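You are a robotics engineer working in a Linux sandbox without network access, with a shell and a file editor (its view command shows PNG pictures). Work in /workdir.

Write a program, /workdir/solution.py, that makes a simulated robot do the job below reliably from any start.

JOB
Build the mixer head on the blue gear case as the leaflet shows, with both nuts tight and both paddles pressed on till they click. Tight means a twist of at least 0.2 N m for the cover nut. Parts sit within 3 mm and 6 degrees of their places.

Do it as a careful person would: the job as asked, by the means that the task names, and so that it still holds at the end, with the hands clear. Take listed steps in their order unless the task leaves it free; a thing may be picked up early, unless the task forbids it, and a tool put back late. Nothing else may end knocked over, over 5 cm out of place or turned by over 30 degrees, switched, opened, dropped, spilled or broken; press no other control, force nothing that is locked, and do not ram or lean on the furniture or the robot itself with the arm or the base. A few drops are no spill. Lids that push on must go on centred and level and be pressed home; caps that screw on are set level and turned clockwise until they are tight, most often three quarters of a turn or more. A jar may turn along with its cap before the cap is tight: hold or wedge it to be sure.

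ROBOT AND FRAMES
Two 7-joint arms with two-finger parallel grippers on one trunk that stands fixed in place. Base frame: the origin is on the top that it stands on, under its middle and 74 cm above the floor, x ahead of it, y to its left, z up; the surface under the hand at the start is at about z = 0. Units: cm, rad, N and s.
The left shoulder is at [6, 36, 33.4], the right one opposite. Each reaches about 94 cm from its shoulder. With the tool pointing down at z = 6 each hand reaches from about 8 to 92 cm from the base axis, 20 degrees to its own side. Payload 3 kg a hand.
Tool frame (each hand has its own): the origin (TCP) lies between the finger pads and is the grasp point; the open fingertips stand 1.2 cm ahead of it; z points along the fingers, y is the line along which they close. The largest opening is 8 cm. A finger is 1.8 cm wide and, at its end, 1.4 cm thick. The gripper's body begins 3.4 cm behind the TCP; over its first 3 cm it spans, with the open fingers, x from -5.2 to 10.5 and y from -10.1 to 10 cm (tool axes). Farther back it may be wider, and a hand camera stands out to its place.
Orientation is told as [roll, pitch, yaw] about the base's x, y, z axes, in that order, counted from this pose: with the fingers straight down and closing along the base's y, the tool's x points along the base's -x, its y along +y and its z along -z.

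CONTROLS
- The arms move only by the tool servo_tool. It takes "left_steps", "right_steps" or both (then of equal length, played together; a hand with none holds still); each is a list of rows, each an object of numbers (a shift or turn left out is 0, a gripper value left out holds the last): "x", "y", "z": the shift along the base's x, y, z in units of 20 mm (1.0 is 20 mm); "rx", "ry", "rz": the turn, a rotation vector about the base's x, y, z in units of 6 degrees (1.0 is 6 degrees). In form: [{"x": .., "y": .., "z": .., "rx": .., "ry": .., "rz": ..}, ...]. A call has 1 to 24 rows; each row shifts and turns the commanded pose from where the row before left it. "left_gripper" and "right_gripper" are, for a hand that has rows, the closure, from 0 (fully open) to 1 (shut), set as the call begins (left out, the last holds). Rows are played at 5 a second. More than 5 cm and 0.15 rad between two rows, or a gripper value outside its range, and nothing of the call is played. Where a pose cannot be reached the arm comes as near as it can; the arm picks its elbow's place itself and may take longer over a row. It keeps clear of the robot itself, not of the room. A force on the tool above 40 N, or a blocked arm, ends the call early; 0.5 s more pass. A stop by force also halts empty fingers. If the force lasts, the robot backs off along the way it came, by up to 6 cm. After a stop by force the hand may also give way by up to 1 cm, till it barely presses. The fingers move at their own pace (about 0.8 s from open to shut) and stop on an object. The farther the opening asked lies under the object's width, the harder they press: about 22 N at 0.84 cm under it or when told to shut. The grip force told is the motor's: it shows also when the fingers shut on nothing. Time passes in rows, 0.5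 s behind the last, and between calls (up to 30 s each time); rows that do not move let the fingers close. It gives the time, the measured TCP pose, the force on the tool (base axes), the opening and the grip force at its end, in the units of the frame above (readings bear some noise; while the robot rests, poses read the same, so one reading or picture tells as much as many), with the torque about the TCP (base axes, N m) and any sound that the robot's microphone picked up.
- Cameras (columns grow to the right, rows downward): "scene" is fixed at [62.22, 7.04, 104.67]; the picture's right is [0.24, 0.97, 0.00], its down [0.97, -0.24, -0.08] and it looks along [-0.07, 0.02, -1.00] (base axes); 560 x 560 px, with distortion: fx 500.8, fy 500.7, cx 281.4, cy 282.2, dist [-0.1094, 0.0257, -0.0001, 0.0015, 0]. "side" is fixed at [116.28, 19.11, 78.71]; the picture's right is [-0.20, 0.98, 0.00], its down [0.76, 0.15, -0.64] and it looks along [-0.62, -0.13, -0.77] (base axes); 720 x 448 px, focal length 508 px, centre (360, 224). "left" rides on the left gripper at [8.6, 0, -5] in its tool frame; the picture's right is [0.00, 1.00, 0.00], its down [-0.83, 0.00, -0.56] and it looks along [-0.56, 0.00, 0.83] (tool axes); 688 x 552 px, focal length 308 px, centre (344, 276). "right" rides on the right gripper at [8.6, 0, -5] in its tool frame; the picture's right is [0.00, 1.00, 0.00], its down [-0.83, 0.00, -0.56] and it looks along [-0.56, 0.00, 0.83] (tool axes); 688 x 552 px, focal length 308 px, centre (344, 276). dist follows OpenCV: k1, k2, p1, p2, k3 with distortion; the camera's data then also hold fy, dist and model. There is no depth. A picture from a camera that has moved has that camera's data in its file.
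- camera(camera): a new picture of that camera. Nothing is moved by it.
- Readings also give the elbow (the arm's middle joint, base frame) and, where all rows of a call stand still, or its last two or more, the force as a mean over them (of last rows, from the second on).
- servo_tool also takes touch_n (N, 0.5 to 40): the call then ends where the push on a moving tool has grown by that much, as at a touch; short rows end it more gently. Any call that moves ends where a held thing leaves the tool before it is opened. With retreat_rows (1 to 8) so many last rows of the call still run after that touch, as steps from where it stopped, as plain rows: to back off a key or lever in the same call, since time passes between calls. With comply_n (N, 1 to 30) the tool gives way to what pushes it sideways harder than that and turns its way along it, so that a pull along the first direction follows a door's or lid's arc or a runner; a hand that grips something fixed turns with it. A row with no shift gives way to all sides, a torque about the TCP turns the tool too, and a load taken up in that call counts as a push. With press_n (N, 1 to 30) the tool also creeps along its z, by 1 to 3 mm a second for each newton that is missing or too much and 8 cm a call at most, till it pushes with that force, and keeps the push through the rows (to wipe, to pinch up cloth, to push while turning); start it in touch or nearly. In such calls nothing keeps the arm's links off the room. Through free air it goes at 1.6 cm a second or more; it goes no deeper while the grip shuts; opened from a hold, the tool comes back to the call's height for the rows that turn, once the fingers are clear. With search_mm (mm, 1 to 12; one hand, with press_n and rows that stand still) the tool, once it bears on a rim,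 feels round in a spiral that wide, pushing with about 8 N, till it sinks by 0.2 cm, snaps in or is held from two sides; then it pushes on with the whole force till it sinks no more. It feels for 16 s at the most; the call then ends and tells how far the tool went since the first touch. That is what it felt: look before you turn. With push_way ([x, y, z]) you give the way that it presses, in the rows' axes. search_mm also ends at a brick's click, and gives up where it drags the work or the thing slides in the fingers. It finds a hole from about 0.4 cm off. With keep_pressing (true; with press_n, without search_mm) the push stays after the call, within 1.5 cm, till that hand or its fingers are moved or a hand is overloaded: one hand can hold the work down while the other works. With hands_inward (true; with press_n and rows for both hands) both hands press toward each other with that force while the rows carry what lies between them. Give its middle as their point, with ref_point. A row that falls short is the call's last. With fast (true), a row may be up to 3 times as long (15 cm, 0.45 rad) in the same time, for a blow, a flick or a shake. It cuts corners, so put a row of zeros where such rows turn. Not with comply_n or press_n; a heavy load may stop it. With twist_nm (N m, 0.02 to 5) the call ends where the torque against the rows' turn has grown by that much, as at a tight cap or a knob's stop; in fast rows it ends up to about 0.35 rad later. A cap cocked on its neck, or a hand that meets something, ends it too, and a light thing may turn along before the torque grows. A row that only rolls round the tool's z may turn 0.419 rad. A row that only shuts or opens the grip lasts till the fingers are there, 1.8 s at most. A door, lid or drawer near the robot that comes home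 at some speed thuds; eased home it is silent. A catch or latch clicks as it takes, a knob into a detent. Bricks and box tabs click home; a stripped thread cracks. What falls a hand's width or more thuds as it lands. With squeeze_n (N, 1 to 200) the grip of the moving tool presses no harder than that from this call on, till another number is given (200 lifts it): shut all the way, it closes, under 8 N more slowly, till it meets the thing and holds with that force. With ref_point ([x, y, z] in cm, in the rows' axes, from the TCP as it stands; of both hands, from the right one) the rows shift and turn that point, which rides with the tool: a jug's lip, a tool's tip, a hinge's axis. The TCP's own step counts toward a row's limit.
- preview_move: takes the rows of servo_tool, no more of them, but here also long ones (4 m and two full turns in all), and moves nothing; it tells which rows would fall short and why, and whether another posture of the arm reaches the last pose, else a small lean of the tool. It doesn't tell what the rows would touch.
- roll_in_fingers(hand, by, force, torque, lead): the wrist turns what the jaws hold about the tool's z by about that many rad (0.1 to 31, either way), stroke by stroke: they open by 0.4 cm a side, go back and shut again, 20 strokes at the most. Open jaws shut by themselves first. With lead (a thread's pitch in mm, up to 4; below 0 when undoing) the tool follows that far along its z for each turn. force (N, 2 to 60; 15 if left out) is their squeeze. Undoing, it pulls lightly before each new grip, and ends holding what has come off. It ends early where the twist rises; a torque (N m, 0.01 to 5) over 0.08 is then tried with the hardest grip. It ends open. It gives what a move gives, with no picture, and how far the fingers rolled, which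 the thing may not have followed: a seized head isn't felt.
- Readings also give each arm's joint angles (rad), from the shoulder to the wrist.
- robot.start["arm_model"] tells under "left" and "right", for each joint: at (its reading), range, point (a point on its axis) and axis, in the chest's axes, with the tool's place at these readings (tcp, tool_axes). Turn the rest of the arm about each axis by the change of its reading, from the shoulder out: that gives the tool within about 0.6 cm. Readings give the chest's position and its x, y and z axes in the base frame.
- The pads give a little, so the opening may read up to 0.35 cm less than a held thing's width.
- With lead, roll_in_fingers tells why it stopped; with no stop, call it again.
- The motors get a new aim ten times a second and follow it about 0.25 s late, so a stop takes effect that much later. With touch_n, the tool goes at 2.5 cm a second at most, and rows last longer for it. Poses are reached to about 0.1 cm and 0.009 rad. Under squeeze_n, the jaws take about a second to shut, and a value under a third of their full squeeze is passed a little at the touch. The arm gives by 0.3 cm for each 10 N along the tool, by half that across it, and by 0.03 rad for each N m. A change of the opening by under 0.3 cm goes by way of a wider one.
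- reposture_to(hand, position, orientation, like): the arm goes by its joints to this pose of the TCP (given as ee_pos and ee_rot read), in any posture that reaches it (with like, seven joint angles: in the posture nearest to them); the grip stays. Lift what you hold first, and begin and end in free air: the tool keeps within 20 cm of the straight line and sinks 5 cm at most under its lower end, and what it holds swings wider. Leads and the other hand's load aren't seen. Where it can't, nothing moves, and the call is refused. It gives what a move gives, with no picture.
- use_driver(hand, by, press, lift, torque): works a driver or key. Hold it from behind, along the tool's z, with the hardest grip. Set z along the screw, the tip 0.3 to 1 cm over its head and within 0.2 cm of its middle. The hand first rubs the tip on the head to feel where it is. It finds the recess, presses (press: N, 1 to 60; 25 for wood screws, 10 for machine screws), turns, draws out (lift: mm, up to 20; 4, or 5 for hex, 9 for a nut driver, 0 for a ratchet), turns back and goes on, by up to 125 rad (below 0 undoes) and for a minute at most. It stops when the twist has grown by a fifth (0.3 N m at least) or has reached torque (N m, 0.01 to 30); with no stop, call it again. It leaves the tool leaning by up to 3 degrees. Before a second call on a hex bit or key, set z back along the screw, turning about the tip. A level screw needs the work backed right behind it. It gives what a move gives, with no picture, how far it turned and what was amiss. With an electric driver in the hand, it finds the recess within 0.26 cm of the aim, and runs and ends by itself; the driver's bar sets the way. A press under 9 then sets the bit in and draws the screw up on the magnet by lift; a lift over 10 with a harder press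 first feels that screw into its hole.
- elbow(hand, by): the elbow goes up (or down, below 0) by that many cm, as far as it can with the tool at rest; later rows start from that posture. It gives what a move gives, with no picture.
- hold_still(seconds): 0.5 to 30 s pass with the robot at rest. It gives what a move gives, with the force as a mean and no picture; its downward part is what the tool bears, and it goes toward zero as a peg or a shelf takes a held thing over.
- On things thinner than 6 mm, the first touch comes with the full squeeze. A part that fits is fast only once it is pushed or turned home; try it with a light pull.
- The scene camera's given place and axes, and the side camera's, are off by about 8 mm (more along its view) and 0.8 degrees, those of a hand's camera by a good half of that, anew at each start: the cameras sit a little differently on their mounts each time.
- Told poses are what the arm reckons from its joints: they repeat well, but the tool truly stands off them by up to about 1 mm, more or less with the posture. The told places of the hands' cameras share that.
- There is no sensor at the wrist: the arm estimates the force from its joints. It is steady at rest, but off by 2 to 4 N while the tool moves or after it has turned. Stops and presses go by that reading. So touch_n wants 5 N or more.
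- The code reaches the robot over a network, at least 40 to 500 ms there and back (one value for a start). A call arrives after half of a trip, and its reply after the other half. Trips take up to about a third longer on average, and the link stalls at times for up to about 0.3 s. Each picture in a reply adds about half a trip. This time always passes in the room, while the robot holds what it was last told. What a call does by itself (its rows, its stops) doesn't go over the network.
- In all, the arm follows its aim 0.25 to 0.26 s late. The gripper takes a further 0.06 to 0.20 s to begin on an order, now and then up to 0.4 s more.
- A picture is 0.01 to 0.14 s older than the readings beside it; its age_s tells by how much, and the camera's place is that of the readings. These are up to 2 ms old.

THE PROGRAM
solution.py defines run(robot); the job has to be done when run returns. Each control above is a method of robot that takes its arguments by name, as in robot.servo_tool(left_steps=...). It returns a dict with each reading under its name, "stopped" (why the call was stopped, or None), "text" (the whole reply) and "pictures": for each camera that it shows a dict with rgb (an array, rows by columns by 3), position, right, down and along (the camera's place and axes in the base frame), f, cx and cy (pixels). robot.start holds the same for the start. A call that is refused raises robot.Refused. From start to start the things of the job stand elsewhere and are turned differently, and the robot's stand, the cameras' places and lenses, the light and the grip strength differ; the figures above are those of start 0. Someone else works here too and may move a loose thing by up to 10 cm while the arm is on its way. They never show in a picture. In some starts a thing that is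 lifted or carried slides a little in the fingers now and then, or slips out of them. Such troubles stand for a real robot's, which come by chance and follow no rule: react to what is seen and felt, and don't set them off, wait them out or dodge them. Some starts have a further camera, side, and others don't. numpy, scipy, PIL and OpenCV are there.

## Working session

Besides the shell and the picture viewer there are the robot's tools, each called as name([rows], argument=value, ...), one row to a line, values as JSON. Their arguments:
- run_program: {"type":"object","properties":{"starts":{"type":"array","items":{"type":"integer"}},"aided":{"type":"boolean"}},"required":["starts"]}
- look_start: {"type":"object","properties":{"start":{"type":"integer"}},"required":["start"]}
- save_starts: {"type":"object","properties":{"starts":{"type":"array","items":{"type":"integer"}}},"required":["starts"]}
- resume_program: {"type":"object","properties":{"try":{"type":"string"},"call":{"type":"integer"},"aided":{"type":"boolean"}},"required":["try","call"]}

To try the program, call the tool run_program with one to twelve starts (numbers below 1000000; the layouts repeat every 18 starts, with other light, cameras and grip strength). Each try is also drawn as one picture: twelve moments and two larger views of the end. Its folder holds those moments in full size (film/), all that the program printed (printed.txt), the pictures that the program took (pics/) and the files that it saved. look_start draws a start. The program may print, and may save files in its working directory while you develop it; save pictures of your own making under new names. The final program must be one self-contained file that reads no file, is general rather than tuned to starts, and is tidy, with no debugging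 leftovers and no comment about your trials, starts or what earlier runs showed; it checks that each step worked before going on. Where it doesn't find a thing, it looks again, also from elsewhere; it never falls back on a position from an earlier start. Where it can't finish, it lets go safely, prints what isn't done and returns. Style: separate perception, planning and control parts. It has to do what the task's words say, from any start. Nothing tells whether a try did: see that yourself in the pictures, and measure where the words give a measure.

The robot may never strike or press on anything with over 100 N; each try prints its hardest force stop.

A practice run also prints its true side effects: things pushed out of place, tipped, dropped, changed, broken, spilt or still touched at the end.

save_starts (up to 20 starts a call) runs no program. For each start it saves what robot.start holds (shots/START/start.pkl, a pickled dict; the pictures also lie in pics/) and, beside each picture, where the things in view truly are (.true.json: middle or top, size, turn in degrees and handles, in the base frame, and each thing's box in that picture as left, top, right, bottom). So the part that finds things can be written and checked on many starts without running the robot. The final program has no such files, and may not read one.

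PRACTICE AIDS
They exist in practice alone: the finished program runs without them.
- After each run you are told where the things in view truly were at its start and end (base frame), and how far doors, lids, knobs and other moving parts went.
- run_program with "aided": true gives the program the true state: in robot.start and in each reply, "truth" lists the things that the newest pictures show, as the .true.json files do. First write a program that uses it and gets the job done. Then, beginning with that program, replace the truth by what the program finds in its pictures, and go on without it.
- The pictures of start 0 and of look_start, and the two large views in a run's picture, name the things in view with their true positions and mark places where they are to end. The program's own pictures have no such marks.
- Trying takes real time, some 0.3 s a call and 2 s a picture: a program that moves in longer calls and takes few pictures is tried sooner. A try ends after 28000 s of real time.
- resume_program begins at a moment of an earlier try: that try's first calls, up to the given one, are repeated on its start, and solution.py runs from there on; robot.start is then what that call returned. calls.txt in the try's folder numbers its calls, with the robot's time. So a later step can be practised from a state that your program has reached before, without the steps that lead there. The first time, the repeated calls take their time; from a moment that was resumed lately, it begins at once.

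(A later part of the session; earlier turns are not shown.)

run_program(starts=[1,2,3,4,8,10,12,13,14,15,16,17], aided=true)

```text
start 1: the simulator could not run this start; take another

start 2: the program crashed; ended at 1248 s after 644 calls; force stops 0; side effects: none; picture: runs/021_start2/film.png
truly, at the start (base frame, cm): sun gear middle [30.4, -6.0, 1.8], turned 127.0 degrees; bronze bush middle [19.7, -24.3, 0.8], turned 140.0 degrees; planet gear middle [8.2, -7.1, 2.8], turned 161.0 degrees; shaft seal middle [68.0, -20.5, 0.5], turned 148.0 degrees; bronze bush middle [19.6, 1.8, 0.8], turned -89.0 degrees; planet gear middle [20.9, -3.8, 2.8], turned -35.0 degrees; shaft seal middle [57.3, -13.4, 0.5], turned 161.0 degrees; sealing ring middle [7.8, 20.5, 0.4], turned 118.0 degrees; gear cover middle [59.2, 3.5, 1.1], turned -7.0 degrees; cover nut middle [66.0, -10.5, 0.9], turned 3.0 degrees; mixing paddle middle [53.4, -9.7, 3.6], turned -154.0 degrees; cover nut middle [56.2, 14.6, 0.9], turned 162.0 degrees; mixing paddle middle [47.9, -16.8, 3.6], turned 113.0 degrees; leaflet middle [43.6, 28.8, 13.3], turned 3.0 degrees; paddle holder middle [76.0, 0.0, 1.2], turned 0.0 degrees
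truly, at the end (base frame, cm): sun gear middle [41.0, 2.0, 5.1], turned 0.0 degrees; planet gear middle [37.8, 2.0, 6.1], turned -170.0 degrees; shaft seal middle [44.2, 2.0, 6.3], turned 92.0 degrees; bronze bush middle [44.2, 2.0, 3.8], turned -32.0 degrees; planet gear middle [44.2, 2.0, 6.1], turned 10.0 degrees; shaft seal middle [37.8, 2.0, 6.3], turned 150.0 degrees; sealing ring middle [41.0, 1.9, 4.6], turned 92.0 degrees; gear cover middle [41.1, 1.9, 6.1], turned 0.0 degrees; cover nut middle [41.0, 6.4, 6.7], turned -15.0 degrees; mixing paddle middle [44.2, 2.0, 10.8], turned -169.0 degrees; cover nut middle [41.0, -2.4, 6.7], turned 108.0 degrees; mixing paddle middle [37.8, 2.0, 10.8], turned -168.0 degrees
9] [ 0.   -0.11 -0.  ] 0.65
#597 1158s hold [0.01 0.08 0.  ] 0.69 [-0.12  0.    0.05] [ 0.   -0.02  0.  ] 0.68 px 0.6
#597 1158s case [-0.06 -0.11  0.01] lag [-0.06  0.03  0.01]
#599 1166s lower -0.03 [-0.03  0.04] [-1.  -0.7  1.6]
#603 1171s inspect shaft seal [-0.01  0.04 -0.07] [-0. -0. -0.] proud -0.06 0.79
#603 1171s FITTED shaft seal
#603 1171s PLAN mixing paddle [53.33 -9.74  3.61] right yaw 0.41 lean 0.00 cost 0.0 None
#606 1176s seen mixing paddle [53.43 -9.8   0.  ] moved [ 0.1  -0.06  0.  ] score 0.77
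#608 1178s seen mixing paddle [53.38 -9.8   0.  ] moved [-0.05 -0.    0.  ] score 0.77
#610 1184s grip 0.56 32.2 off (array([0.02, 0.02, 0.03]), array([-0.,  0.,  0.]))
#611 1184s held [-0.    0.    6.93] [-0.05 -0.04  0.  ] 0.74
#615 1191s hold [-0.09  0.07 -0.  ] 0.75 [ 0.08 -0.01 -0.13] [-0.   -0.03  0.02] 0.75 px 1.6
#615 1191s case [-0.01 -0.08  0.02] lag [-0.02 -0.   -0.  ]
   #617 STOP  ['heard: snap']
#617 1197s lower 0.04 [ 0.03 -0.  ] [ 0.4 -0.8  2.9]
#621 1202s inspect mixing paddle [ 0.   -0.03  0.02] [ 0.01 -0.   -0.01] proud 0.02 0.78
#621 1202s FITTED mixing paddle
#621 1202s PLAN mixing paddle [ 47.99 -16.8    3.61] right yaw -4.32 lean 0.00 cost 0.0 None
#624 1209s seen mixing paddle [ 47.96 -16.84   0.  ] moved [-0.03 -0.04  0.  ] score 0.74
#626 1212s seen mixing paddle [ 47.94 -16.86   0.  ] moved [-0.02 -0.02  0.  ] score 0.69
#628 1217s grip 0.56 32.4 off (array([0.02, 0.03, 0.03]), array([ 0., -0., -0.]))
#629 1217s held [0.03 0.   6.93] [-0.06 -0.01  0.  ] 0.69
#634 1227s hold [0.04 0.03 0.  ] 0.71 [-0.01  0.04 -0.  ] [-0.   -0.   -0.02] 0.74 px 0.9
#634 1227s case [ 0.02 -0.1   0.01] lag [-0.01  0.04  0.  ]
   #636 STOP  ['heard: snap']
#636 1234s lower 0.05 [-0.02  0.05] [0.6 1.9 4.3]
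#640 1238s inspect mixing paddle [0.   0.01 0.04] [-0.    0.    0.01] proud 0.04 0.78
#640 1238s FITTED mixing paddle
The mixer head is built.
Traceback (most recent call last):
  File "solution.py", line 2183, in run
    pickle.dump(dict(start={a: b for a, b in robot.start.items()}, log=LOG, **SAVE), open('log.pkl', 'wb'))
    ~~~~~~~~~~~^^^^^^^^^^^^^^^^^^^^^^^^^^^^^^^^^^^^^^^^^^^^^^^^^^^^^^^^^^^^^^^^^^^^^^^^^^^^^^^^^^^^^^^^^^^^
_pickle.PicklingError: Can't pickle <class '<run_path>.Bench'>: import of module '<run_path>' failed

start 3: the simulator could not run this start; take another

start 4: the simulator could not run this start; take another

start 8: the program did not end by itself; ended at 160 s after 84 calls; force stops 0; side effects: none; picture: runs/021_start8/film.png
truly, at the start (base frame, cm): sun gear middle [7.1, -11.4, 1.8], turned -98.0 degrees; bronze bush middle [25.0, 5.8, 0.8], turned -54.0 degrees; planet gear middle [20.3, -5.5, 2.8], turned 137.0 degrees; shaft seal middle [60.0, -5.9, 0.5], turned -147.0 degrees; bronze bush middle [46.0, -10.3, 0.8], turned -10.0 degrees; planet gear middle [29.0, 14.3, 2.8], turned 29.0 degrees; shaft seal middle [81.7, 3.0, 0.5], turned 45.0 degrees; sealing ring middle [15.7, 19.3, 0.4], turned 22.0 degrees; gear cover middle [58.6, 5.8, 1.1], turned 78.0 degrees; cover nut middle [67.3, -20.2, 0.9], turned 90.0 degrees; mixing paddle middle [76.6, 9.4, 3.6], turned 58.0 degrees; cover nut middle [57.9, -16.7, 0.9], turned 78.0 degrees; mixing paddle middle [65.8, -4.1, 0.9], turned -125.0 degrees; leaflet middle [47.2, 29.1, 13.3], turned 2.0 degrees; paddle holder middle [76.2, -8.0, 1.2], turned -14.0 degrees
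truly, at the end (base frame, cm): sun gear middle [7.1, -11.4, 1.8], turned -98.0 degrees; bronze bush middle [25.0, 5.8, 0.8], turned -54.0 degrees; planet gear middle [20.3, -5.5, 2.8], turned 137.0 degrees; shaft seal middle [60.0, -5.9, 0.5], turned -147.0 degrees; bronze bush middle [46.0, -10.3, 0.8], turned -10.0 degrees; planet gear middle [29.0, 14.3, 2.8], turned 29.0 degrees; shaft seal middle [81.7, 3.0, 0.5], turned 45.0 degrees; sealing ring middle [15.7, 19.3, 0.4], turned 22.0 degrees; gear cover middle [58.6, 5.8, 1.1], turned 78.0 degrees; cover nut middle [67.3, -20.2, 0.9], turned 90.0 degrees; mixing paddle middle [76.6, 9.4, 3.6], turned 58.0 degrees; cover nut middle [57.9, -16.7, 0.9], turned 78.0 degrees; mixing paddle middle [65.8, -4.1, 0.9], turned -125.0 degrees; leaflet middle [47.2, 29.1, 13.3], turned 2.0 degrees
#20 35s calibrated right 5 [0.4  0.36 0.29] [41.09  1.94] 0.81
#62 94s calibrated left 5 [ 0.11 -0.2   0.13] [41.04  2.  ] 0.79

start 10: the program crashed; ended at 1284 s after 570 calls; force stops 1, the hardest at 40 N; side effects: none; picture: runs/021_start10/film.png
truly, at the start (base frame, cm): sun gear middle [45.3, -17.2, 1.8], turned 150.0 degrees; bronze bush middle [62.3, -11.7, 0.8], turned -73.0 degrees; planet gear middle [11.6, -11.9, 2.8], turned 176.0 degrees; shaft seal middle [74.8, -4.6, 0.5], turned 29.0 degrees; bronze bush middle [41.4, -8.3, 0.8], turned -148.0 degrees; planet gear middle [28.6, -1.9, 2.8], turned -115.0 degrees; shaft seal middle [73.6, -13.5, 0.5], turned 7.0 degrees; sealing ring middle [20.7, 12.5, 0.4], turned -113.0 degrees; gear cover middle [65.9, 8.2, 1.1], turned -135.0 degrees; cover nut middle [83.7, 15.7, 0.9], turned 28.0 degrees; mixing paddle middle [83.9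, -12.4, 3.6], turned 137.0 degrees; cover nut middle [78.6, 12.0, 0.9], turned -41.0 degrees; mixing paddle middle [47.8, -10.4, 0.9], turned 169.0 degrees; leaflet middle [56.0, 30.7, 13.3], turned 0.0 degrees
truly, at the end (base frame, cm): sun gear middle [51.0, 2.0, 5.1], turned -180.0 degrees; bronze bush middle [54.2, 2.0, 3.8], turned -36.0 degrees; planet gear middle [47.9, 2.0, 6.1], turned 146.0 degrees; shaft seal middle [54.3, 2.0, 6.3], turned 85.0 degrees; bronze bush middle [47.8, 2.0, 3.8], turned 157.0 degrees; planet gear middle [54.3, 2.0, 6.1], turned -122.0 degrees; shaft seal middle [47.9, 2.0, 6.3], turned -8.0 degrees; sealing ring middle [51.0, 2.0, 4.6], turned -89.0 degrees; gear cover middle [51.1, 2.0, 6.1], turned 180.0 degrees; cover nut middle [51.0, -2.4, 6.7], turned 76.0 degrees; mixing paddle middle [47.9, 2.0, 10.8], turned -168.0 degrees; cover nut middle [51.0, 6.4, 6.7], turned -77.0 degrees; mixing paddle middle [54.3, 2.0, 10.8], turned 12.0 degrees
.54 41.9 off (array([-0.07,  0.  ,  0.01]), array([ 0., -0.,  0.]))
#519 1173s held [0.04 0.   6.91] [-0.07  0.   -0.  ] 0.63
#523 1182s hold [-0.07  0.04  0.  ] 0.66 [ 0.13 -0.03 -0.14] [-0.   -0.04  0.01] 0.69 px 2.7
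#523 1182s case [ 0.02 -0.02  0.02] lag [-0.05 -0.01 -0.04]
   #525 STOP  ['heard: snap']
#525 1189s lower 0.04 [-0.05 -0.03] [-0.8  2.5  2.2]
#529 1194s inspect mixing paddle [ 0.01 -0.02  0.02] [ 0.  0. -0.] proud 0.02 0.64
#529 1194s FITTED mixing paddle
#529 1194s PLAN mixing paddle [ 83.99 -12.45   3.61] right yaw -0.74 lean -0.35 cost 2.2 0
#533 1210s seen mixing paddle [ 83.77 -12.36   0.  ] moved [-0.22  0.09  0.  ] score 0.69
#535 1213s seen mixing paddle [ 83.78 -12.37   0.  ] moved [ 0.01 -0.01  0.  ] score 0.71
#537 1218s grip 0.55 42.0 off (array([-0.  , -0.1 ,  0.04]), array([ 0., -0.,  0.]))
#538 1218s held [2.38 0.   6.78] [ 0.    0.01 -0.  ] 0.67
#542 1226s hold [-0.09  0.02  0.  ] 0.7 [-0.1   0.01  0.08] [-0.   -0.05  0.  ] 0.75 px 2.3
#547 1236s PLAN mixing paddle [ 51.01 -17.99   3.61] right yaw -3.14 lean 0.00 cost 0.0 None
#551 1244s seen mixing paddle [ 51.04 -18.02   0.  ] moved [ 0.04 -0.03  0.  ] score 0.65
#553 1247s seen mixing paddle [ 51.04 -18.06   0.  ] moved [-0.   -0.04  0.  ] score 0.66
#555 1252s grip 0.54 42.1 off (array([ 0.04, -0.05,  0.07]), array([ 0.,  0., -0.]))
#556 1252s held [-0.04  0.    6.97] [ 0.03 -0.05 -0.  ] 0.63
#560 1260s hold [-0.06  0.04 -0.  ] 0.65 [-0.01  0.01 -0.02] [ 0.01 -0.01 -0.03] 0.68 px 1.7
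#560 1260s case [ 0.05 -0.03  0.02] lag [-0.   -0.    0.02]
   #562 STOP stopped in row 15 (right hand): the force on the tool changed by as much as was asked; the commanded pose now  ['heard: snap']
#562 1268s lower 0.03 [-0.09  0.06] [ 0.8 -0.4  1.2]
#566 1272s inspect mixing paddle [-0.    0.01  0.03] [0.   0.   0.03] proud 0.03 0.66
#566 1272s FITTED mixing paddle
The mixer head is built.
Traceback (most recent call last):
  File "solution.py", line 2183, in run
    pickle.dump(dict(start={a: b for a, b in robot.start.items()}, log=LOG, **SAVE), open('log.pkl', 'wb'))
    ~~~~~~~~~~~^^^^^^^^^^^^^^^^^^^^^^^^^^^^^^^^^^^^^^^^^^^^^^^^^^^^^^^^^^^^^^^^^^^^^^^^^^^^^^^^^^^^^^^^^^^^
_pickle.PicklingError: Can't pickle <class '<run_path>.Bench'>: import of module '<run_path>' failed

start 12: the simulator could not run this start; take another

start 13: the program crashed; ended at 1128 s after 562 calls; force stops 1, the hardest at 40 N; side effects: none; picture: runs/021_start13/film.png
truly, at the start (base frame, cm): sun gear middle [16.9, 0.4, 1.8], turned -138.0 degrees; bronze bush middle [41.9, -11.6, 0.8], turned -8.0 degrees; planet gear middle [46.6, -18.3, 2.8], turned 9.0 degrees; shaft seal middle [42.0, 16.4, 0.5], turned 46.0 degrees; bronze bush middle [27.2, 9.2, 0.8], turned 39.0 degrees; planet gear middle [23.6, 2.1, 2.8], turned 29.0 degrees; shaft seal middle [71.7, -24.0, 0.5], turned -119.0 degrees; sealing ring middle [9.5, 13.2, 0.4], turned -80.0 degrees; gear cover middle [60.5, 6.0, 1.1], turned 132.0 degrees; cover nut middle [57.3, -22.0, 0.9], turned -92.0 degrees; mixing paddle middle [53.9, -11.7, 3.6], turned 169.0 degrees; cover nut middle [47.5, 16.7, 0.9], turned 59.0 degrees; mixing paddle middle [82.7, 8.2, 3.6], turned -20.0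 degrees; leaflet middle [45.3, 30.9, 13.3], turned -3.0 degrees
truly, at the end (base frame, cm): sun gear middle [41.0, 2.0, 5.1], turned -90.0 degrees; bronze bush middle [37.8, 2.0, 3.8], turned 37.0 degrees; planet gear middle [37.8, 2.0, 6.1], turned 101.0 degrees; shaft seal middle [37.8, 1.9, 6.3], turned 92.0 degrees; bronze bush middle [44.2, 2.0, 3.8], turned 107.0 degrees; planet gear middle [44.2, 2.0, 6.1], turned 34.0 degrees; shaft seal middle [44.2, 1.9, 6.3], turned -175.0 degrees; sealing ring middle [41.0, 2.0, 4.6], turned 56.0 degrees; gear cover middle [41.1, 1.9, 6.1], turned 180.0 degrees; cover nut middle [41.0, 6.4, 6.7], turned 6.0 degrees; mixing paddle middle [44.2, 2.0, 10.8], turned -166.0 degrees; cover nut middle [41.0, -2.4, 6.7], turned 164.0 degrees; mixing paddle middle [37.8, 2.0, 10.8], turned 11.0 degrees
#508 1035s grip 0.57 21.2 off (array([ 0.01, -0.01,  0.05]), array([-0.,  0., -0.]))
#509 1035s held [-0.01  0.    6.95] [ 0.01 -0.03 -0.  ] 0.6
#513 1042s hold [-0.01 -0.06 -0.  ] 0.59 [-0.11  0.07  0.09] [-0.    0.03 -0.03] 0.62 px 3.4
#513 1042s case [ 0.07 -0.01 -0.  ] lag [0.03 0.02 0.05]
   #515 STOP  ['heard: snap']
#515 1048s lower 0.04 [-0.02  0.06] [-0.7  0.5  2.8]
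#519 1052s inspect mixing paddle [ 0.   -0.01  0.03] [ 0.   -0.    0.03] proud 0.03 0.57
#519 1052s FITTED mixing paddle
#519 1052s PLAN mixing paddle [82.41  8.25  3.61] left yaw -3.50 lean 0.17 cost 2.0 0
#527 1072s seen mixing paddle [82.6   8.18  0.  ] moved [ 0.19 -0.07  0.  ] score 0.74
#529 1074s seen mixing paddle [82.59  8.2   0.  ] moved [-0.01  0.02  0.  ] score 0.64
#531 1078s grip 0.57 21.3 off (array([-0.01,  0.03,  0.  ]), array([-0.,  0., -0.]))
#532 1078s held [-1.12  0.    6.95] [0.07 0.03 0.  ] 0.68
#536 1085s hold [-0.01 -0.03  0.  ] 0.7 [-0.01 -0.   -0.05] [ 0.   -0.01 -0.  ] 0.71 px 0.6
#541 1093s PLAN mixing paddle [60.88  1.97  3.61] left yaw -3.67 lean 0.00 cost 0.0 None
#544 1095s seen mixing paddle [60.83  2.03  0.  ] moved [-0.05  0.07  0.  ] score 0.69
#546 1097s seen mixing paddle [60.85  2.03  0.  ] moved [ 0.02 -0.01  0.  ] score 0.71
#548 1102s grip 0.57 20.8 off (array([-0.01,  0.04,  0.01]), array([-0., -0., -0.]))
#549 1102s held [0.01 0.   6.91] [ 0.04  0.04 -0.  ] 0.64
#553 1110s hold [-0.04 -0.01  0.  ] 0.72 [ 0.01 -0.03 -0.07] [ 0.   -0.04  0.02] 0.71 px 2.3
#553 1110s case [ 0.04 -0.03 -0.01] lag [-0.01 -0.01 -0.  ]
   #555 STOP stopped in row 15 (left hand): the force on the tool changed by as much as was asked; the commanded pose now l ['heard: snap']
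#555 1116s lower 0.08 [-0.02 -0.06] [-1.1  0.1  0.1]
#559 1120s inspect mixing paddle [-0.   -0.    0.06] [ 0.    0.   -0.03] proud 0.06 0.7
#559 1120s FITTED mixing paddle
The mixer head is built.
Traceback (most recent call last):
  File "solution.py", line 2183, in run
    pickle.dump(dict(start={a: b for a, b in robot.start.items()}, log=LOG, **SAVE), open('log.pkl', 'wb'))
    ~~~~~~~~~~~^^^^^^^^^^^^^^^^^^^^^^^^^^^^^^^^^^^^^^^^^^^^^^^^^^^^^^^^^^^^^^^^^^^^^^^^^^^^^^^^^^^^^^^^^^^^
_pickle.PicklingError: Can't pickle <class '<run_path>.Bench'>: import of module '<run_path>' failed

start 14: the program crashed; ended at 1243 s after 617 calls; force stops 0; side effects: none; picture: runs/021_start14/film.png
truly, at the start (base frame, cm): sun gear middle [32.4, 19.5, 1.8], turned 82.0 degrees; bronze bush middle [31.3, -8.5, 0.8], turned 29.0 degrees; planet gear middle [23.4, -0.3, 2.8], turned 130.0 degrees; shaft seal middle [50.9, -8.1, 0.5], turned -18.0 degrees; bronze bush middle [3.8, -8.9, 0.8], turned -177.0 degrees; planet gear middle [20.9, -6.1, 2.8], turned 90.0 degrees; shaft seal middle [43.4, -16.8, 0.5], turned 96.0 degrees; sealing ring middle [18.7, 12.6, 0.4], turned 112.0 degrees; gear cover middle [58.7, 8.3, 1.1], turned 34.0 degrees; cover nut middle [49.1, -17.5, 0.9], turned 146.0 degrees; mixing paddle middle [68.3, -14.1, 0.9], turned 178.0 degrees; cover nut middle [70.7, 15.6, 0.9], turned 12.0 degrees; mixing paddle middle [83.3, -3.7, 3.6], turned -164.0 degrees; leaflet middle [42.1, 33.3, 13.3], turned 1.0 degrees; paddle holder middle [75.1, -0.8, 1.2], turned 5.0 degrees
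truly, at the end (base frame, cm): sun gear middle [41.0, 2.0, 5.1], turned 90.0 degrees; bronze bush middle [44.2, 2.0, 3.8], turned 22.0 degrees; planet gear middle [44.2, 2.0, 6.1], turned 79.0 degrees; shaft seal middle [37.9, 2.0, 6.3], turned 5.0 degrees; bronze bush middle [37.8, 2.0, 3.8], turned -142.0 degrees; planet gear middle [37.9, 2.0, 6.1], turned 79.0 degrees; shaft seal middle [44.2, 2.0, 6.3], turned 40.0 degrees; sealing ring middle [40.9, 2.0, 4.6], turned 124.0 degrees; gear cover middle [41.1, 2.0, 6.1], turned 0.0 degrees; cover nut middle [41.0, 6.4, 6.7], turned -141.0 degrees; mixing paddle middle [44.2, 2.0, 10.8], turned 11.0 degrees; cover nut middle [41.0, -2.4, 6.7], turned 120.0 degrees; mixing paddle middle [37.9, 2.0, 10.8], turned -168.0 degrees; leaflet middle [42.1, 33.3, 13.3], turned 1.0 degrees
  ] moved [0.05 0.1  0.  ] score 0.78
#564 1147s seen mixing paddle [61.1   2.16  0.  ] moved [-0.    0.02  0.  ] score 0.75
#566 1152s grip 0.53 33.9 off (array([-0.04,  0.05,  0.01]), array([ 0.,  0., -0.]))
#567 1152s held [-0.01  0.    6.91] [-0.05  0.01 -0.  ] 0.66
#571 1159s hold [ 0.01 -0.06 -0.  ] 0.69 [-0.01 -0.02 -0.04] [ 0.   -0.03  0.  ] 0.71 px 1.3
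#571 1159s case [-0.02 -0.07 -0.  ] lag [ 0.03  0.02 -0.02]
   #573 STOP  ['heard: snap']
#573 1166s lower 0.02 [0.02 0.02] [1.5 0.1 2.5]
#577 1170s inspect mixing paddle [-0.   -0.01 -0.03] [-0.   -0.   -0.01] proud -0.02 0.7
#577 1170s FITTED mixing paddle
#577 1170s PLAN mixing paddle [83.31 -3.78  3.61] right yaw -2.87 lean 0.35 cost 1.7 0
#581 1183s seen mixing paddle [83.31 -3.75  0.  ] moved [0.   0.03 0.  ] score 0.61
#583 1184s seen mixing paddle [83.31 -3.76  0.  ] moved [ 0. -0.  0.] score 0.68
#585 1189s grip 0.57 34.0 off (array([0.1 , 0.05, 0.  ]), array([-0.,  0.,  0.]))
#586 1189s held [-2.37  0.    6.73] [ 0.   -0.02  0.  ] 0.65
#590 1196s hold [0.06 0.02 0.  ] 0.64 [-0.08  0.02  0.19] [-0.    0.03  0.  ] 0.62 px 1.7
#595 1205s PLAN mixing paddle [61.05  2.05  3.61] right yaw -3.14 lean 0.00 cost 0.0 None
#598 1207s seen mixing paddle [61.15  2.1   0.  ] moved [0.1  0.05 0.  ] score 0.72
#600 1209s seen mixing paddle [61.17  2.08  0.  ] moved [ 0.02 -0.01  0.  ] score 0.72
#602 1214s grip 0.53 34.5 off (array([ 0.06,  0.04, -0.02]), array([ 0., -0., -0.]))
#603 1214s held [-0.06  0.    6.88] [ 0.    0.06 -0.  ] 0.67
#607 1222s hold [-0.01  0.06 -0.  ] 0.72 [ 0.05 -0.   -0.1 ] [ 0.   -0.01  0.  ] 0.73 px 0.7
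#607 1222s case [ 0.07 -0.09 -0.01] lag [ 0.03  0.06 -0.03]
   #609 STOP  ['heard: snap']
#609 1229s lower 0.02 [-0.05  0.04] [ 0.4 -1.5  2.4]
#613 1233s inspect mixing paddle [-0.    0.03  0.08] [-0.  0. -0.] proud 0.09 0.76
#613 1233s FITTED mixing paddle
The mixer head is built.
Traceback (most recent call last):
  File "solution.py", line 2183, in run
    pickle.dump(dict(start={a: b for a, b in robot.start.items()}, log=LOG, **SAVE), open('log.pkl', 'wb'))
    ~~~~~~~~~~~^^^^^^^^^^^^^^^^^^^^^^^^^^^^^^^^^^^^^^^^^^^^^^^^^^^^^^^^^^^^^^^^^^^^^^^^^^^^^^^^^^^^^^^^^^^^
_pickle.PicklingError: Can't pickle <class '<run_path>.Bench'>: import of module '<run_path>' failed

start 15: the simulator could not run this start; take another

start 16: the simulator could not run this start; take another

start 17: the program crashed; ended at 1133 s after 530 calls; force stops 0; side effects: none; picture: runs/021_start17/film.png
truly, at the start (base frame, cm): sun gear middle [88.2, 5.8, 1.8], turned 159.0 degrees; bronze bush middle [78.8, 9.6, 0.8], turned -35.0 degrees; planet gear middle [74.8, 1.5, 2.8], turned 11.0 degrees; shaft seal middle [31.4, 10.0, 0.5], turned 89.0 degrees; bronze bush middle [76.4, 17.4, 0.8], turned -38.0 degrees; planet gear middle [66.8, -16.1, 2.8], turned -66.0 degrees; shaft seal middle [14.7, 6.5, 0.5], turned 103.0 degrees; sealing ring middle [87.2, -8.4, 0.4], turned 170.0 degrees; gear cover middle [40.7, -8.3, 1.1], turned -111.0 degrees; cover nut middle [47.9, 7.6, 0.9], turned -166.0 degrees; mixing paddle middle [23.7, 13.1, 3.6], turned 162.0 degrees; cover nut middle [54.1, 12.7, 0.9], turned -83.0 degrees; mixing paddle middle [39.3, 8.0, 3.6], turned 165.0 degrees; leaflet middle [54.4, -31.4, 13.3], turned 177.0 degrees
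truly, at the end (base frame, cm): sun gear middle [59.0, -2.0, 5.1], turned 180.0 degrees; bronze bush middle [62.2, -2.0, 3.8], turned -57.0 degrees; planet gear middle [62.2, -2.0, 6.1], turned 33.0 degrees; shaft seal middle [55.8, -2.0, 6.3], turned 134.0 degrees; bronze bush middle [55.8, -2.0, 3.8], turned 31.0 degrees; planet gear middle [55.8, -2.0, 6.1], turned 11.0 degrees; shaft seal middle [62.2, -2.0, 6.3], turned 115.0 degrees; sealing ring middle [59.0, -2.1, 4.6], turned -155.0 degrees; gear cover middle [59.1, -2.1, 6.1], turned 180.0 degrees; cover nut middle [59.0, 2.4, 6.7], turned 60.0 degrees; mixing paddle middle [55.8, -2.0, 10.8], turned -168.0 degrees; cover nut middle [59.0, -6.4, 6.7], turned 26.0 degrees; mixing paddle middle [62.2, -2.0, 10.8], turned -168.0 degrees
    1.41] [-0.14  0.04 -0.  ] 0.62
#479 1034s hold [ 0.02 -0.    0.  ] 0.67 [-0.23  0.    0.14] [-0.   -0.05 -0.  ] 0.68 px 1.0
#479 1034s case [-0.03  0.05  0.02] lag [-0.01 -0.02  0.05]
#481 1043s lower -0.09 [0.07 0.04] [-0.8 -0.4  1.5]
#485 1047s inspect shaft seal [ 0.    0.02 -0.11] [-0.  0.  0.] proud -0.11 0.79
#485 1047s FITTED shaft seal
#485 1047s PLAN mixing paddle [39.34  8.03  3.61] left yaw -3.43 lean 0.00 cost 0.0 None
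#489 1057s seen mixing paddle [39.31  8.06  0.  ] moved [-0.03  0.03  0.  ] score 0.65
#491 1059s seen mixing paddle [39.32  8.06  0.  ] moved [ 0.01 -0.    0.  ] score 0.62
#493 1064s grip 0.56 35.3 off (array([0.03, 0.03, 0.1 ]), array([-0., -0.,  0.]))
#494 1064s held [-0.03  0.    7.  ] [-0.01  0.05 -0.  ] 0.61
#498 1072s hold [ 0.08 -0.03  0.  ] 0.65 [ 0.    0.06 -0.02] [-0.01 -0.01 -0.01] 0.69 px 1.0
#498 1072s case [ 0.04  0.04 -0.01] lag [-0.    0.05  0.05]
#500 1078s lower 0.11 [0.05 0.02] [-0.8  1.   3.8]
   #501 STOP  ['heard: snap']
#505 1084s inspect mixing paddle [-0.    0.    0.03] [-0.    0.    0.01] proud 0.03 0.67
#505 1084s FITTED mixing paddle
#505 1084s PLAN mixing paddle [23.79 13.1   3.61] right yaw -3.46 lean 0.00 cost 0.7 None
#511 1098s seen mixing paddle [23.78 13.01  0.  ] moved [-0.01 -0.09  0.  ] score 0.75
#513 1100s seen mixing paddle [23.8 13.   0. ] moved [ 0.02 -0.02  0.  ] score 0.74
#515 1105s grip 0.56 34.4 off (array([0.01, 0.  , 0.02]), array([-0.,  0., -0.]))
#516 1105s held [-0.01  0.    6.92] [-0.07 -0.01 -0.  ] 0.68
#520 1113s hold [ 0.04  0.02 -0.  ] 0.69 [-0.09  0.03  0.11] [-0.    0.01 -0.01] 0.71 px 0.9
#520 1113s case [ 0.04 -0.03 -0.01] lag [0.01 0.03 0.  ]
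   #522 STOP  ['heard: snap']
#522 1119s lower 0.04 [-0.01  0.06] [-0.3 -1.   2.9]
#526 1123s inspect mixing paddle [ 0.   -0.    0.05] [0.   0.   0.02] proud 0.05 0.73
#526 1123s FITTED mixing paddle
The mixer head is built.
Traceback (most recent call last):
  File "solution.py", line 2183, in run
    pickle.dump(dict(start={a: b for a, b in robot.start.items()}, log=LOG, **SAVE), open('log.pkl', 'wb'))
    ~~~~~~~~~~~^^^^^^^^^^^^^^^^^^^^^^^^^^^^^^^^^^^^^^^^^^^^^^^^^^^^^^^^^^^^^^^^^^^^^^^^^^^^^^^^^^^^^^^^^^^^
_pickle.PicklingError: Can't pickle <class '<run_path>.Bench'>: import of module '<run_path>' failed
```

```bash
cd /workdir; free -m; cat /sys/fs/cgroup/memory.max /sys/fs/cgroup/memory.peak /sys/fs/cgroup/memory.events 2>/dev/null; df -h /workdir /tmp | cat; ls -la runs/021_*; tail -5 runs/021_start8/calls.txt | cut -c1-200
```

```text
               total        used        free      shared  buff/cache   available
Mem:            3984         338        3556          13         312        3645
Swap:              0           0           0
Filesystem      Size  Used Avail Use% Mounted on
/dev/vda        252G  3.2G   78G   4% /
/dev/vda        252G  3.2G   78G   4% /
runs/021_start1:
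total 132
drwxr-xr-x  4 agent agent   4096 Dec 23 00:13 .
drwxr-xr-x 44 agent agent   4096 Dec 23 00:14 ..
drwxr-xr-x  2 agent agent   4096 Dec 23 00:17 .link
drwxr-xr-x  2 agent agent   4096 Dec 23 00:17 pics
-rw-r--r--  1 agent agent    132 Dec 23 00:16 printed.txt
-rw-r--r--  1 agent agent 111094 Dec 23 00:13 solution.py

runs/021_start10:
total 5872
drwxr-xr-x  4 agent agent    4096 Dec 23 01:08 .
drwxr-xr-x 44 agent agent    4096 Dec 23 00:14 ..
-rw-r--r--  1 agent agent   12665 Jan  1  1970 calls.txt
drwxr-xr-x  2 agent agent    4096 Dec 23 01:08 film
-rw-r--r--  1 agent agent 1078654 Jan  1  1970 film.png
-rw-r--r--  1 agent agent 4756697 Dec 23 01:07 log.pkl
drwxr-xr-x  2 agent agent   12288 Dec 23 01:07 pics
-rw-r--r--  1 agent agent   15545 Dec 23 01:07 printed.txt
-rw-r--r--  1 agent agent  111094 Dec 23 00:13 solution.py

runs/021_start12:
total 132
drwxr-xr-x  4 agent agent   4096 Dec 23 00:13 .
drwxr-xr-x 44 agent agent   4096 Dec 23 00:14 ..
drwxr-xr-x  2 agent agent   4096 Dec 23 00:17 .link
drwxr-xr-x  2 agent agent   4096 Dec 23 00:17 pics
-rw-r--r--  1 agent agent    131 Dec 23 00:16 printed.txt
-rw-r--r--  1 agent agent 111094 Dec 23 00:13 solution.py

runs/021_start13:
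total 5836
drwxr-xr-x  4 agent agent    4096 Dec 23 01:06 .
drwxr-xr-x 44 agent agent    4096 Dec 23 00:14 ..
-rw-r--r--  1 agent agent   12417 Jan  1  1970 calls.txt
drwxr-xr-x  2 agent agent    4096 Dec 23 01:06 film
-rw-r--r--  1 agent agent 1039582 Jan  1  1970 film.png
-rw-r--r--  1 agent agent 4760268 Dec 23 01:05 log.pkl
drwxr-xr-x  2 agent agent   12288 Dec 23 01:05 pics
-rw-r--r--  1 agent agent   14663 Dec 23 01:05 printed.txt
-rw-r--r--  1 agent agent  111094 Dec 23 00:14 solution.py

runs/021_start14:
total 5900
drwxr-xr-x  4 agent agent    4096 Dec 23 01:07 .
drwxr-xr-x 44 agent agent    4096 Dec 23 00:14 ..
-rw-r--r--  1 agent agent   13723 Jan  1  1970 calls.txt
drwxr-xr-x  2 agent agent    4096 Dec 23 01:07 film
-rw-r--r--  1 agent agent 1087042 Jan  1  1970 film.png
-rw-r--r--  1 agent agent 4777956 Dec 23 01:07 log.pkl
drwxr-xr-x  2 agent agent   12288 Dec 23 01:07 pics
-rw-r--r--  1 agent agent   15488 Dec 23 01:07 printed.txt
-rw-r--r--  1 agent agent  111094 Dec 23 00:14 solution.py

runs/021_start15:
total 132
drwxr-xr-x  4 agent agent   4096 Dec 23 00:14 .
drwxr-xr-x 44 agent agent   4096 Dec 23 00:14 ..
drwxr-xr-x  2 agent agent   4096 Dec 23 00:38 .link
drwxr-xr-x  2 agent agent   4096 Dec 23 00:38 pics
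-rw-r--r--  1 agent agent    197 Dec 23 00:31 printed.txt
-rw-r--r--  1 agent agent 111094 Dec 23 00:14 solution.py

runs/021_start16:
total 132
drwxr-xr-x  4 agent agent   4096 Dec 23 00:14 .
drwxr-xr-x 44 agent agent   4096 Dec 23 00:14 ..
drwxr-xr-x  2 agent agent   4096 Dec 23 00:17 .link
drwxr-xr-x  2 agent agent   4096 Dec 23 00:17 pics
-rw-r--r--  1 agent agent     66 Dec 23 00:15 printed.txt
-rw-r--r--  1 agent agent 111094 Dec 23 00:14 solution.py

runs/021_start17:
total 5796
drwxr-xr-x  4 agent agent    4096 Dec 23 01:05 .
drwxr-xr-x 44 agent agent    4096 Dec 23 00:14 ..
-rw-r--r--  1 agent agent   11723 Jan  1  1970 calls.txt
drwxr-xr-x  2 agent agent    4096 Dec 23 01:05 film
-rw-r--r--  1 agent agent 1055211 Jan  1  1970 film.png
-rw-r--r--  1 agent agent 4707357 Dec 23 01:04 log.pkl
drwxr-xr-x  2 agent agent   12288 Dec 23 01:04 pics
-rw-r--r--  1 agent agent   13527 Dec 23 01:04 printed.txt
-rw-r--r--  1 agent agent  111094 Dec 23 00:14 solution.py

runs/021_start2:
total 5780
drwxr-xr-x  4 agent agent    4096 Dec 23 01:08 .
drwxr-xr-x 44 agent agent    4096 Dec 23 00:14 ..
-rw-r--r--  1 agent agent   14554 Jan  1  1970 calls.txt
drwxr-xr-x  2 agent agent    4096 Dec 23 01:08 film
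-rw-r--r--  1 agent agent 1053898 Jan  1  1970 film.png
-rw-r--r--  1 agent agent 4666763 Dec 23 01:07 log.pkl
drwxr-xr-x  2 agent agent   12288 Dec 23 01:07 pics
-rw-r--r--  1 agent agent   31328 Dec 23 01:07 printed.txt
-rw-r--r--  1 agent agent  111094 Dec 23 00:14 solution.py

runs/021_start3:
total 132
drwxr-xr-x  4 agent agent   4096 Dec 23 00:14 .
drwxr-xr-x 44 agent agent   4096 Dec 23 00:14 ..
drwxr-xr-x  2 agent agent   4096 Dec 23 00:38 .link
drwxr-xr-x  2 agent agent   4096 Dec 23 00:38 pics
-rw-r--r--  1 agent agent    136 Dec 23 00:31 printed.txt
-rw-r--r--  1 agent agent 111094 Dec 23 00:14 solution.py

runs/021_start4:
total 132
drwxr-xr-x  4 agent agent   4096 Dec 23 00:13 .
drwxr-xr-x 44 agent agent   4096 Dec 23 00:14 ..
drwxr-xr-x  2 agent agent   4096 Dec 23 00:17 .link
drwxr-xr-x  2 agent agent   4096 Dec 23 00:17 pics
-rw-r--r--  1 agent agent    131 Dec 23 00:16 printed.txt
-rw-r--r--  1 agent agent 111094 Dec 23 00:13 solution.py

runs/021_start8:
total 1232
drwxr-xr-x  4 agent agent    4096 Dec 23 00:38 .
drwxr-xr-x 44 agent agent    4096 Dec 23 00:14 ..
-rw-r--r--  1 agent agent    1712 Jan  1  1970 calls.txt
drwxr-xr-x  2 agent agent    4096 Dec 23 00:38 film
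-rw-r--r--  1 agent agent 1118961 Jan  1  1970 film.png
drwxr-xr-x  2 agent agent    4096 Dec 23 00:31 pics
-rw-r--r--  1 agent agent     128 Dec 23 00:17 printed.txt
-rw-r--r--  1 agent agent  111094 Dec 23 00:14 solution.py
80 154.8 s servo_tool
81 155.1 s camera
82 155.8 s preview_move
83 159.3 s servo_tool
84 159.8 s camera
```

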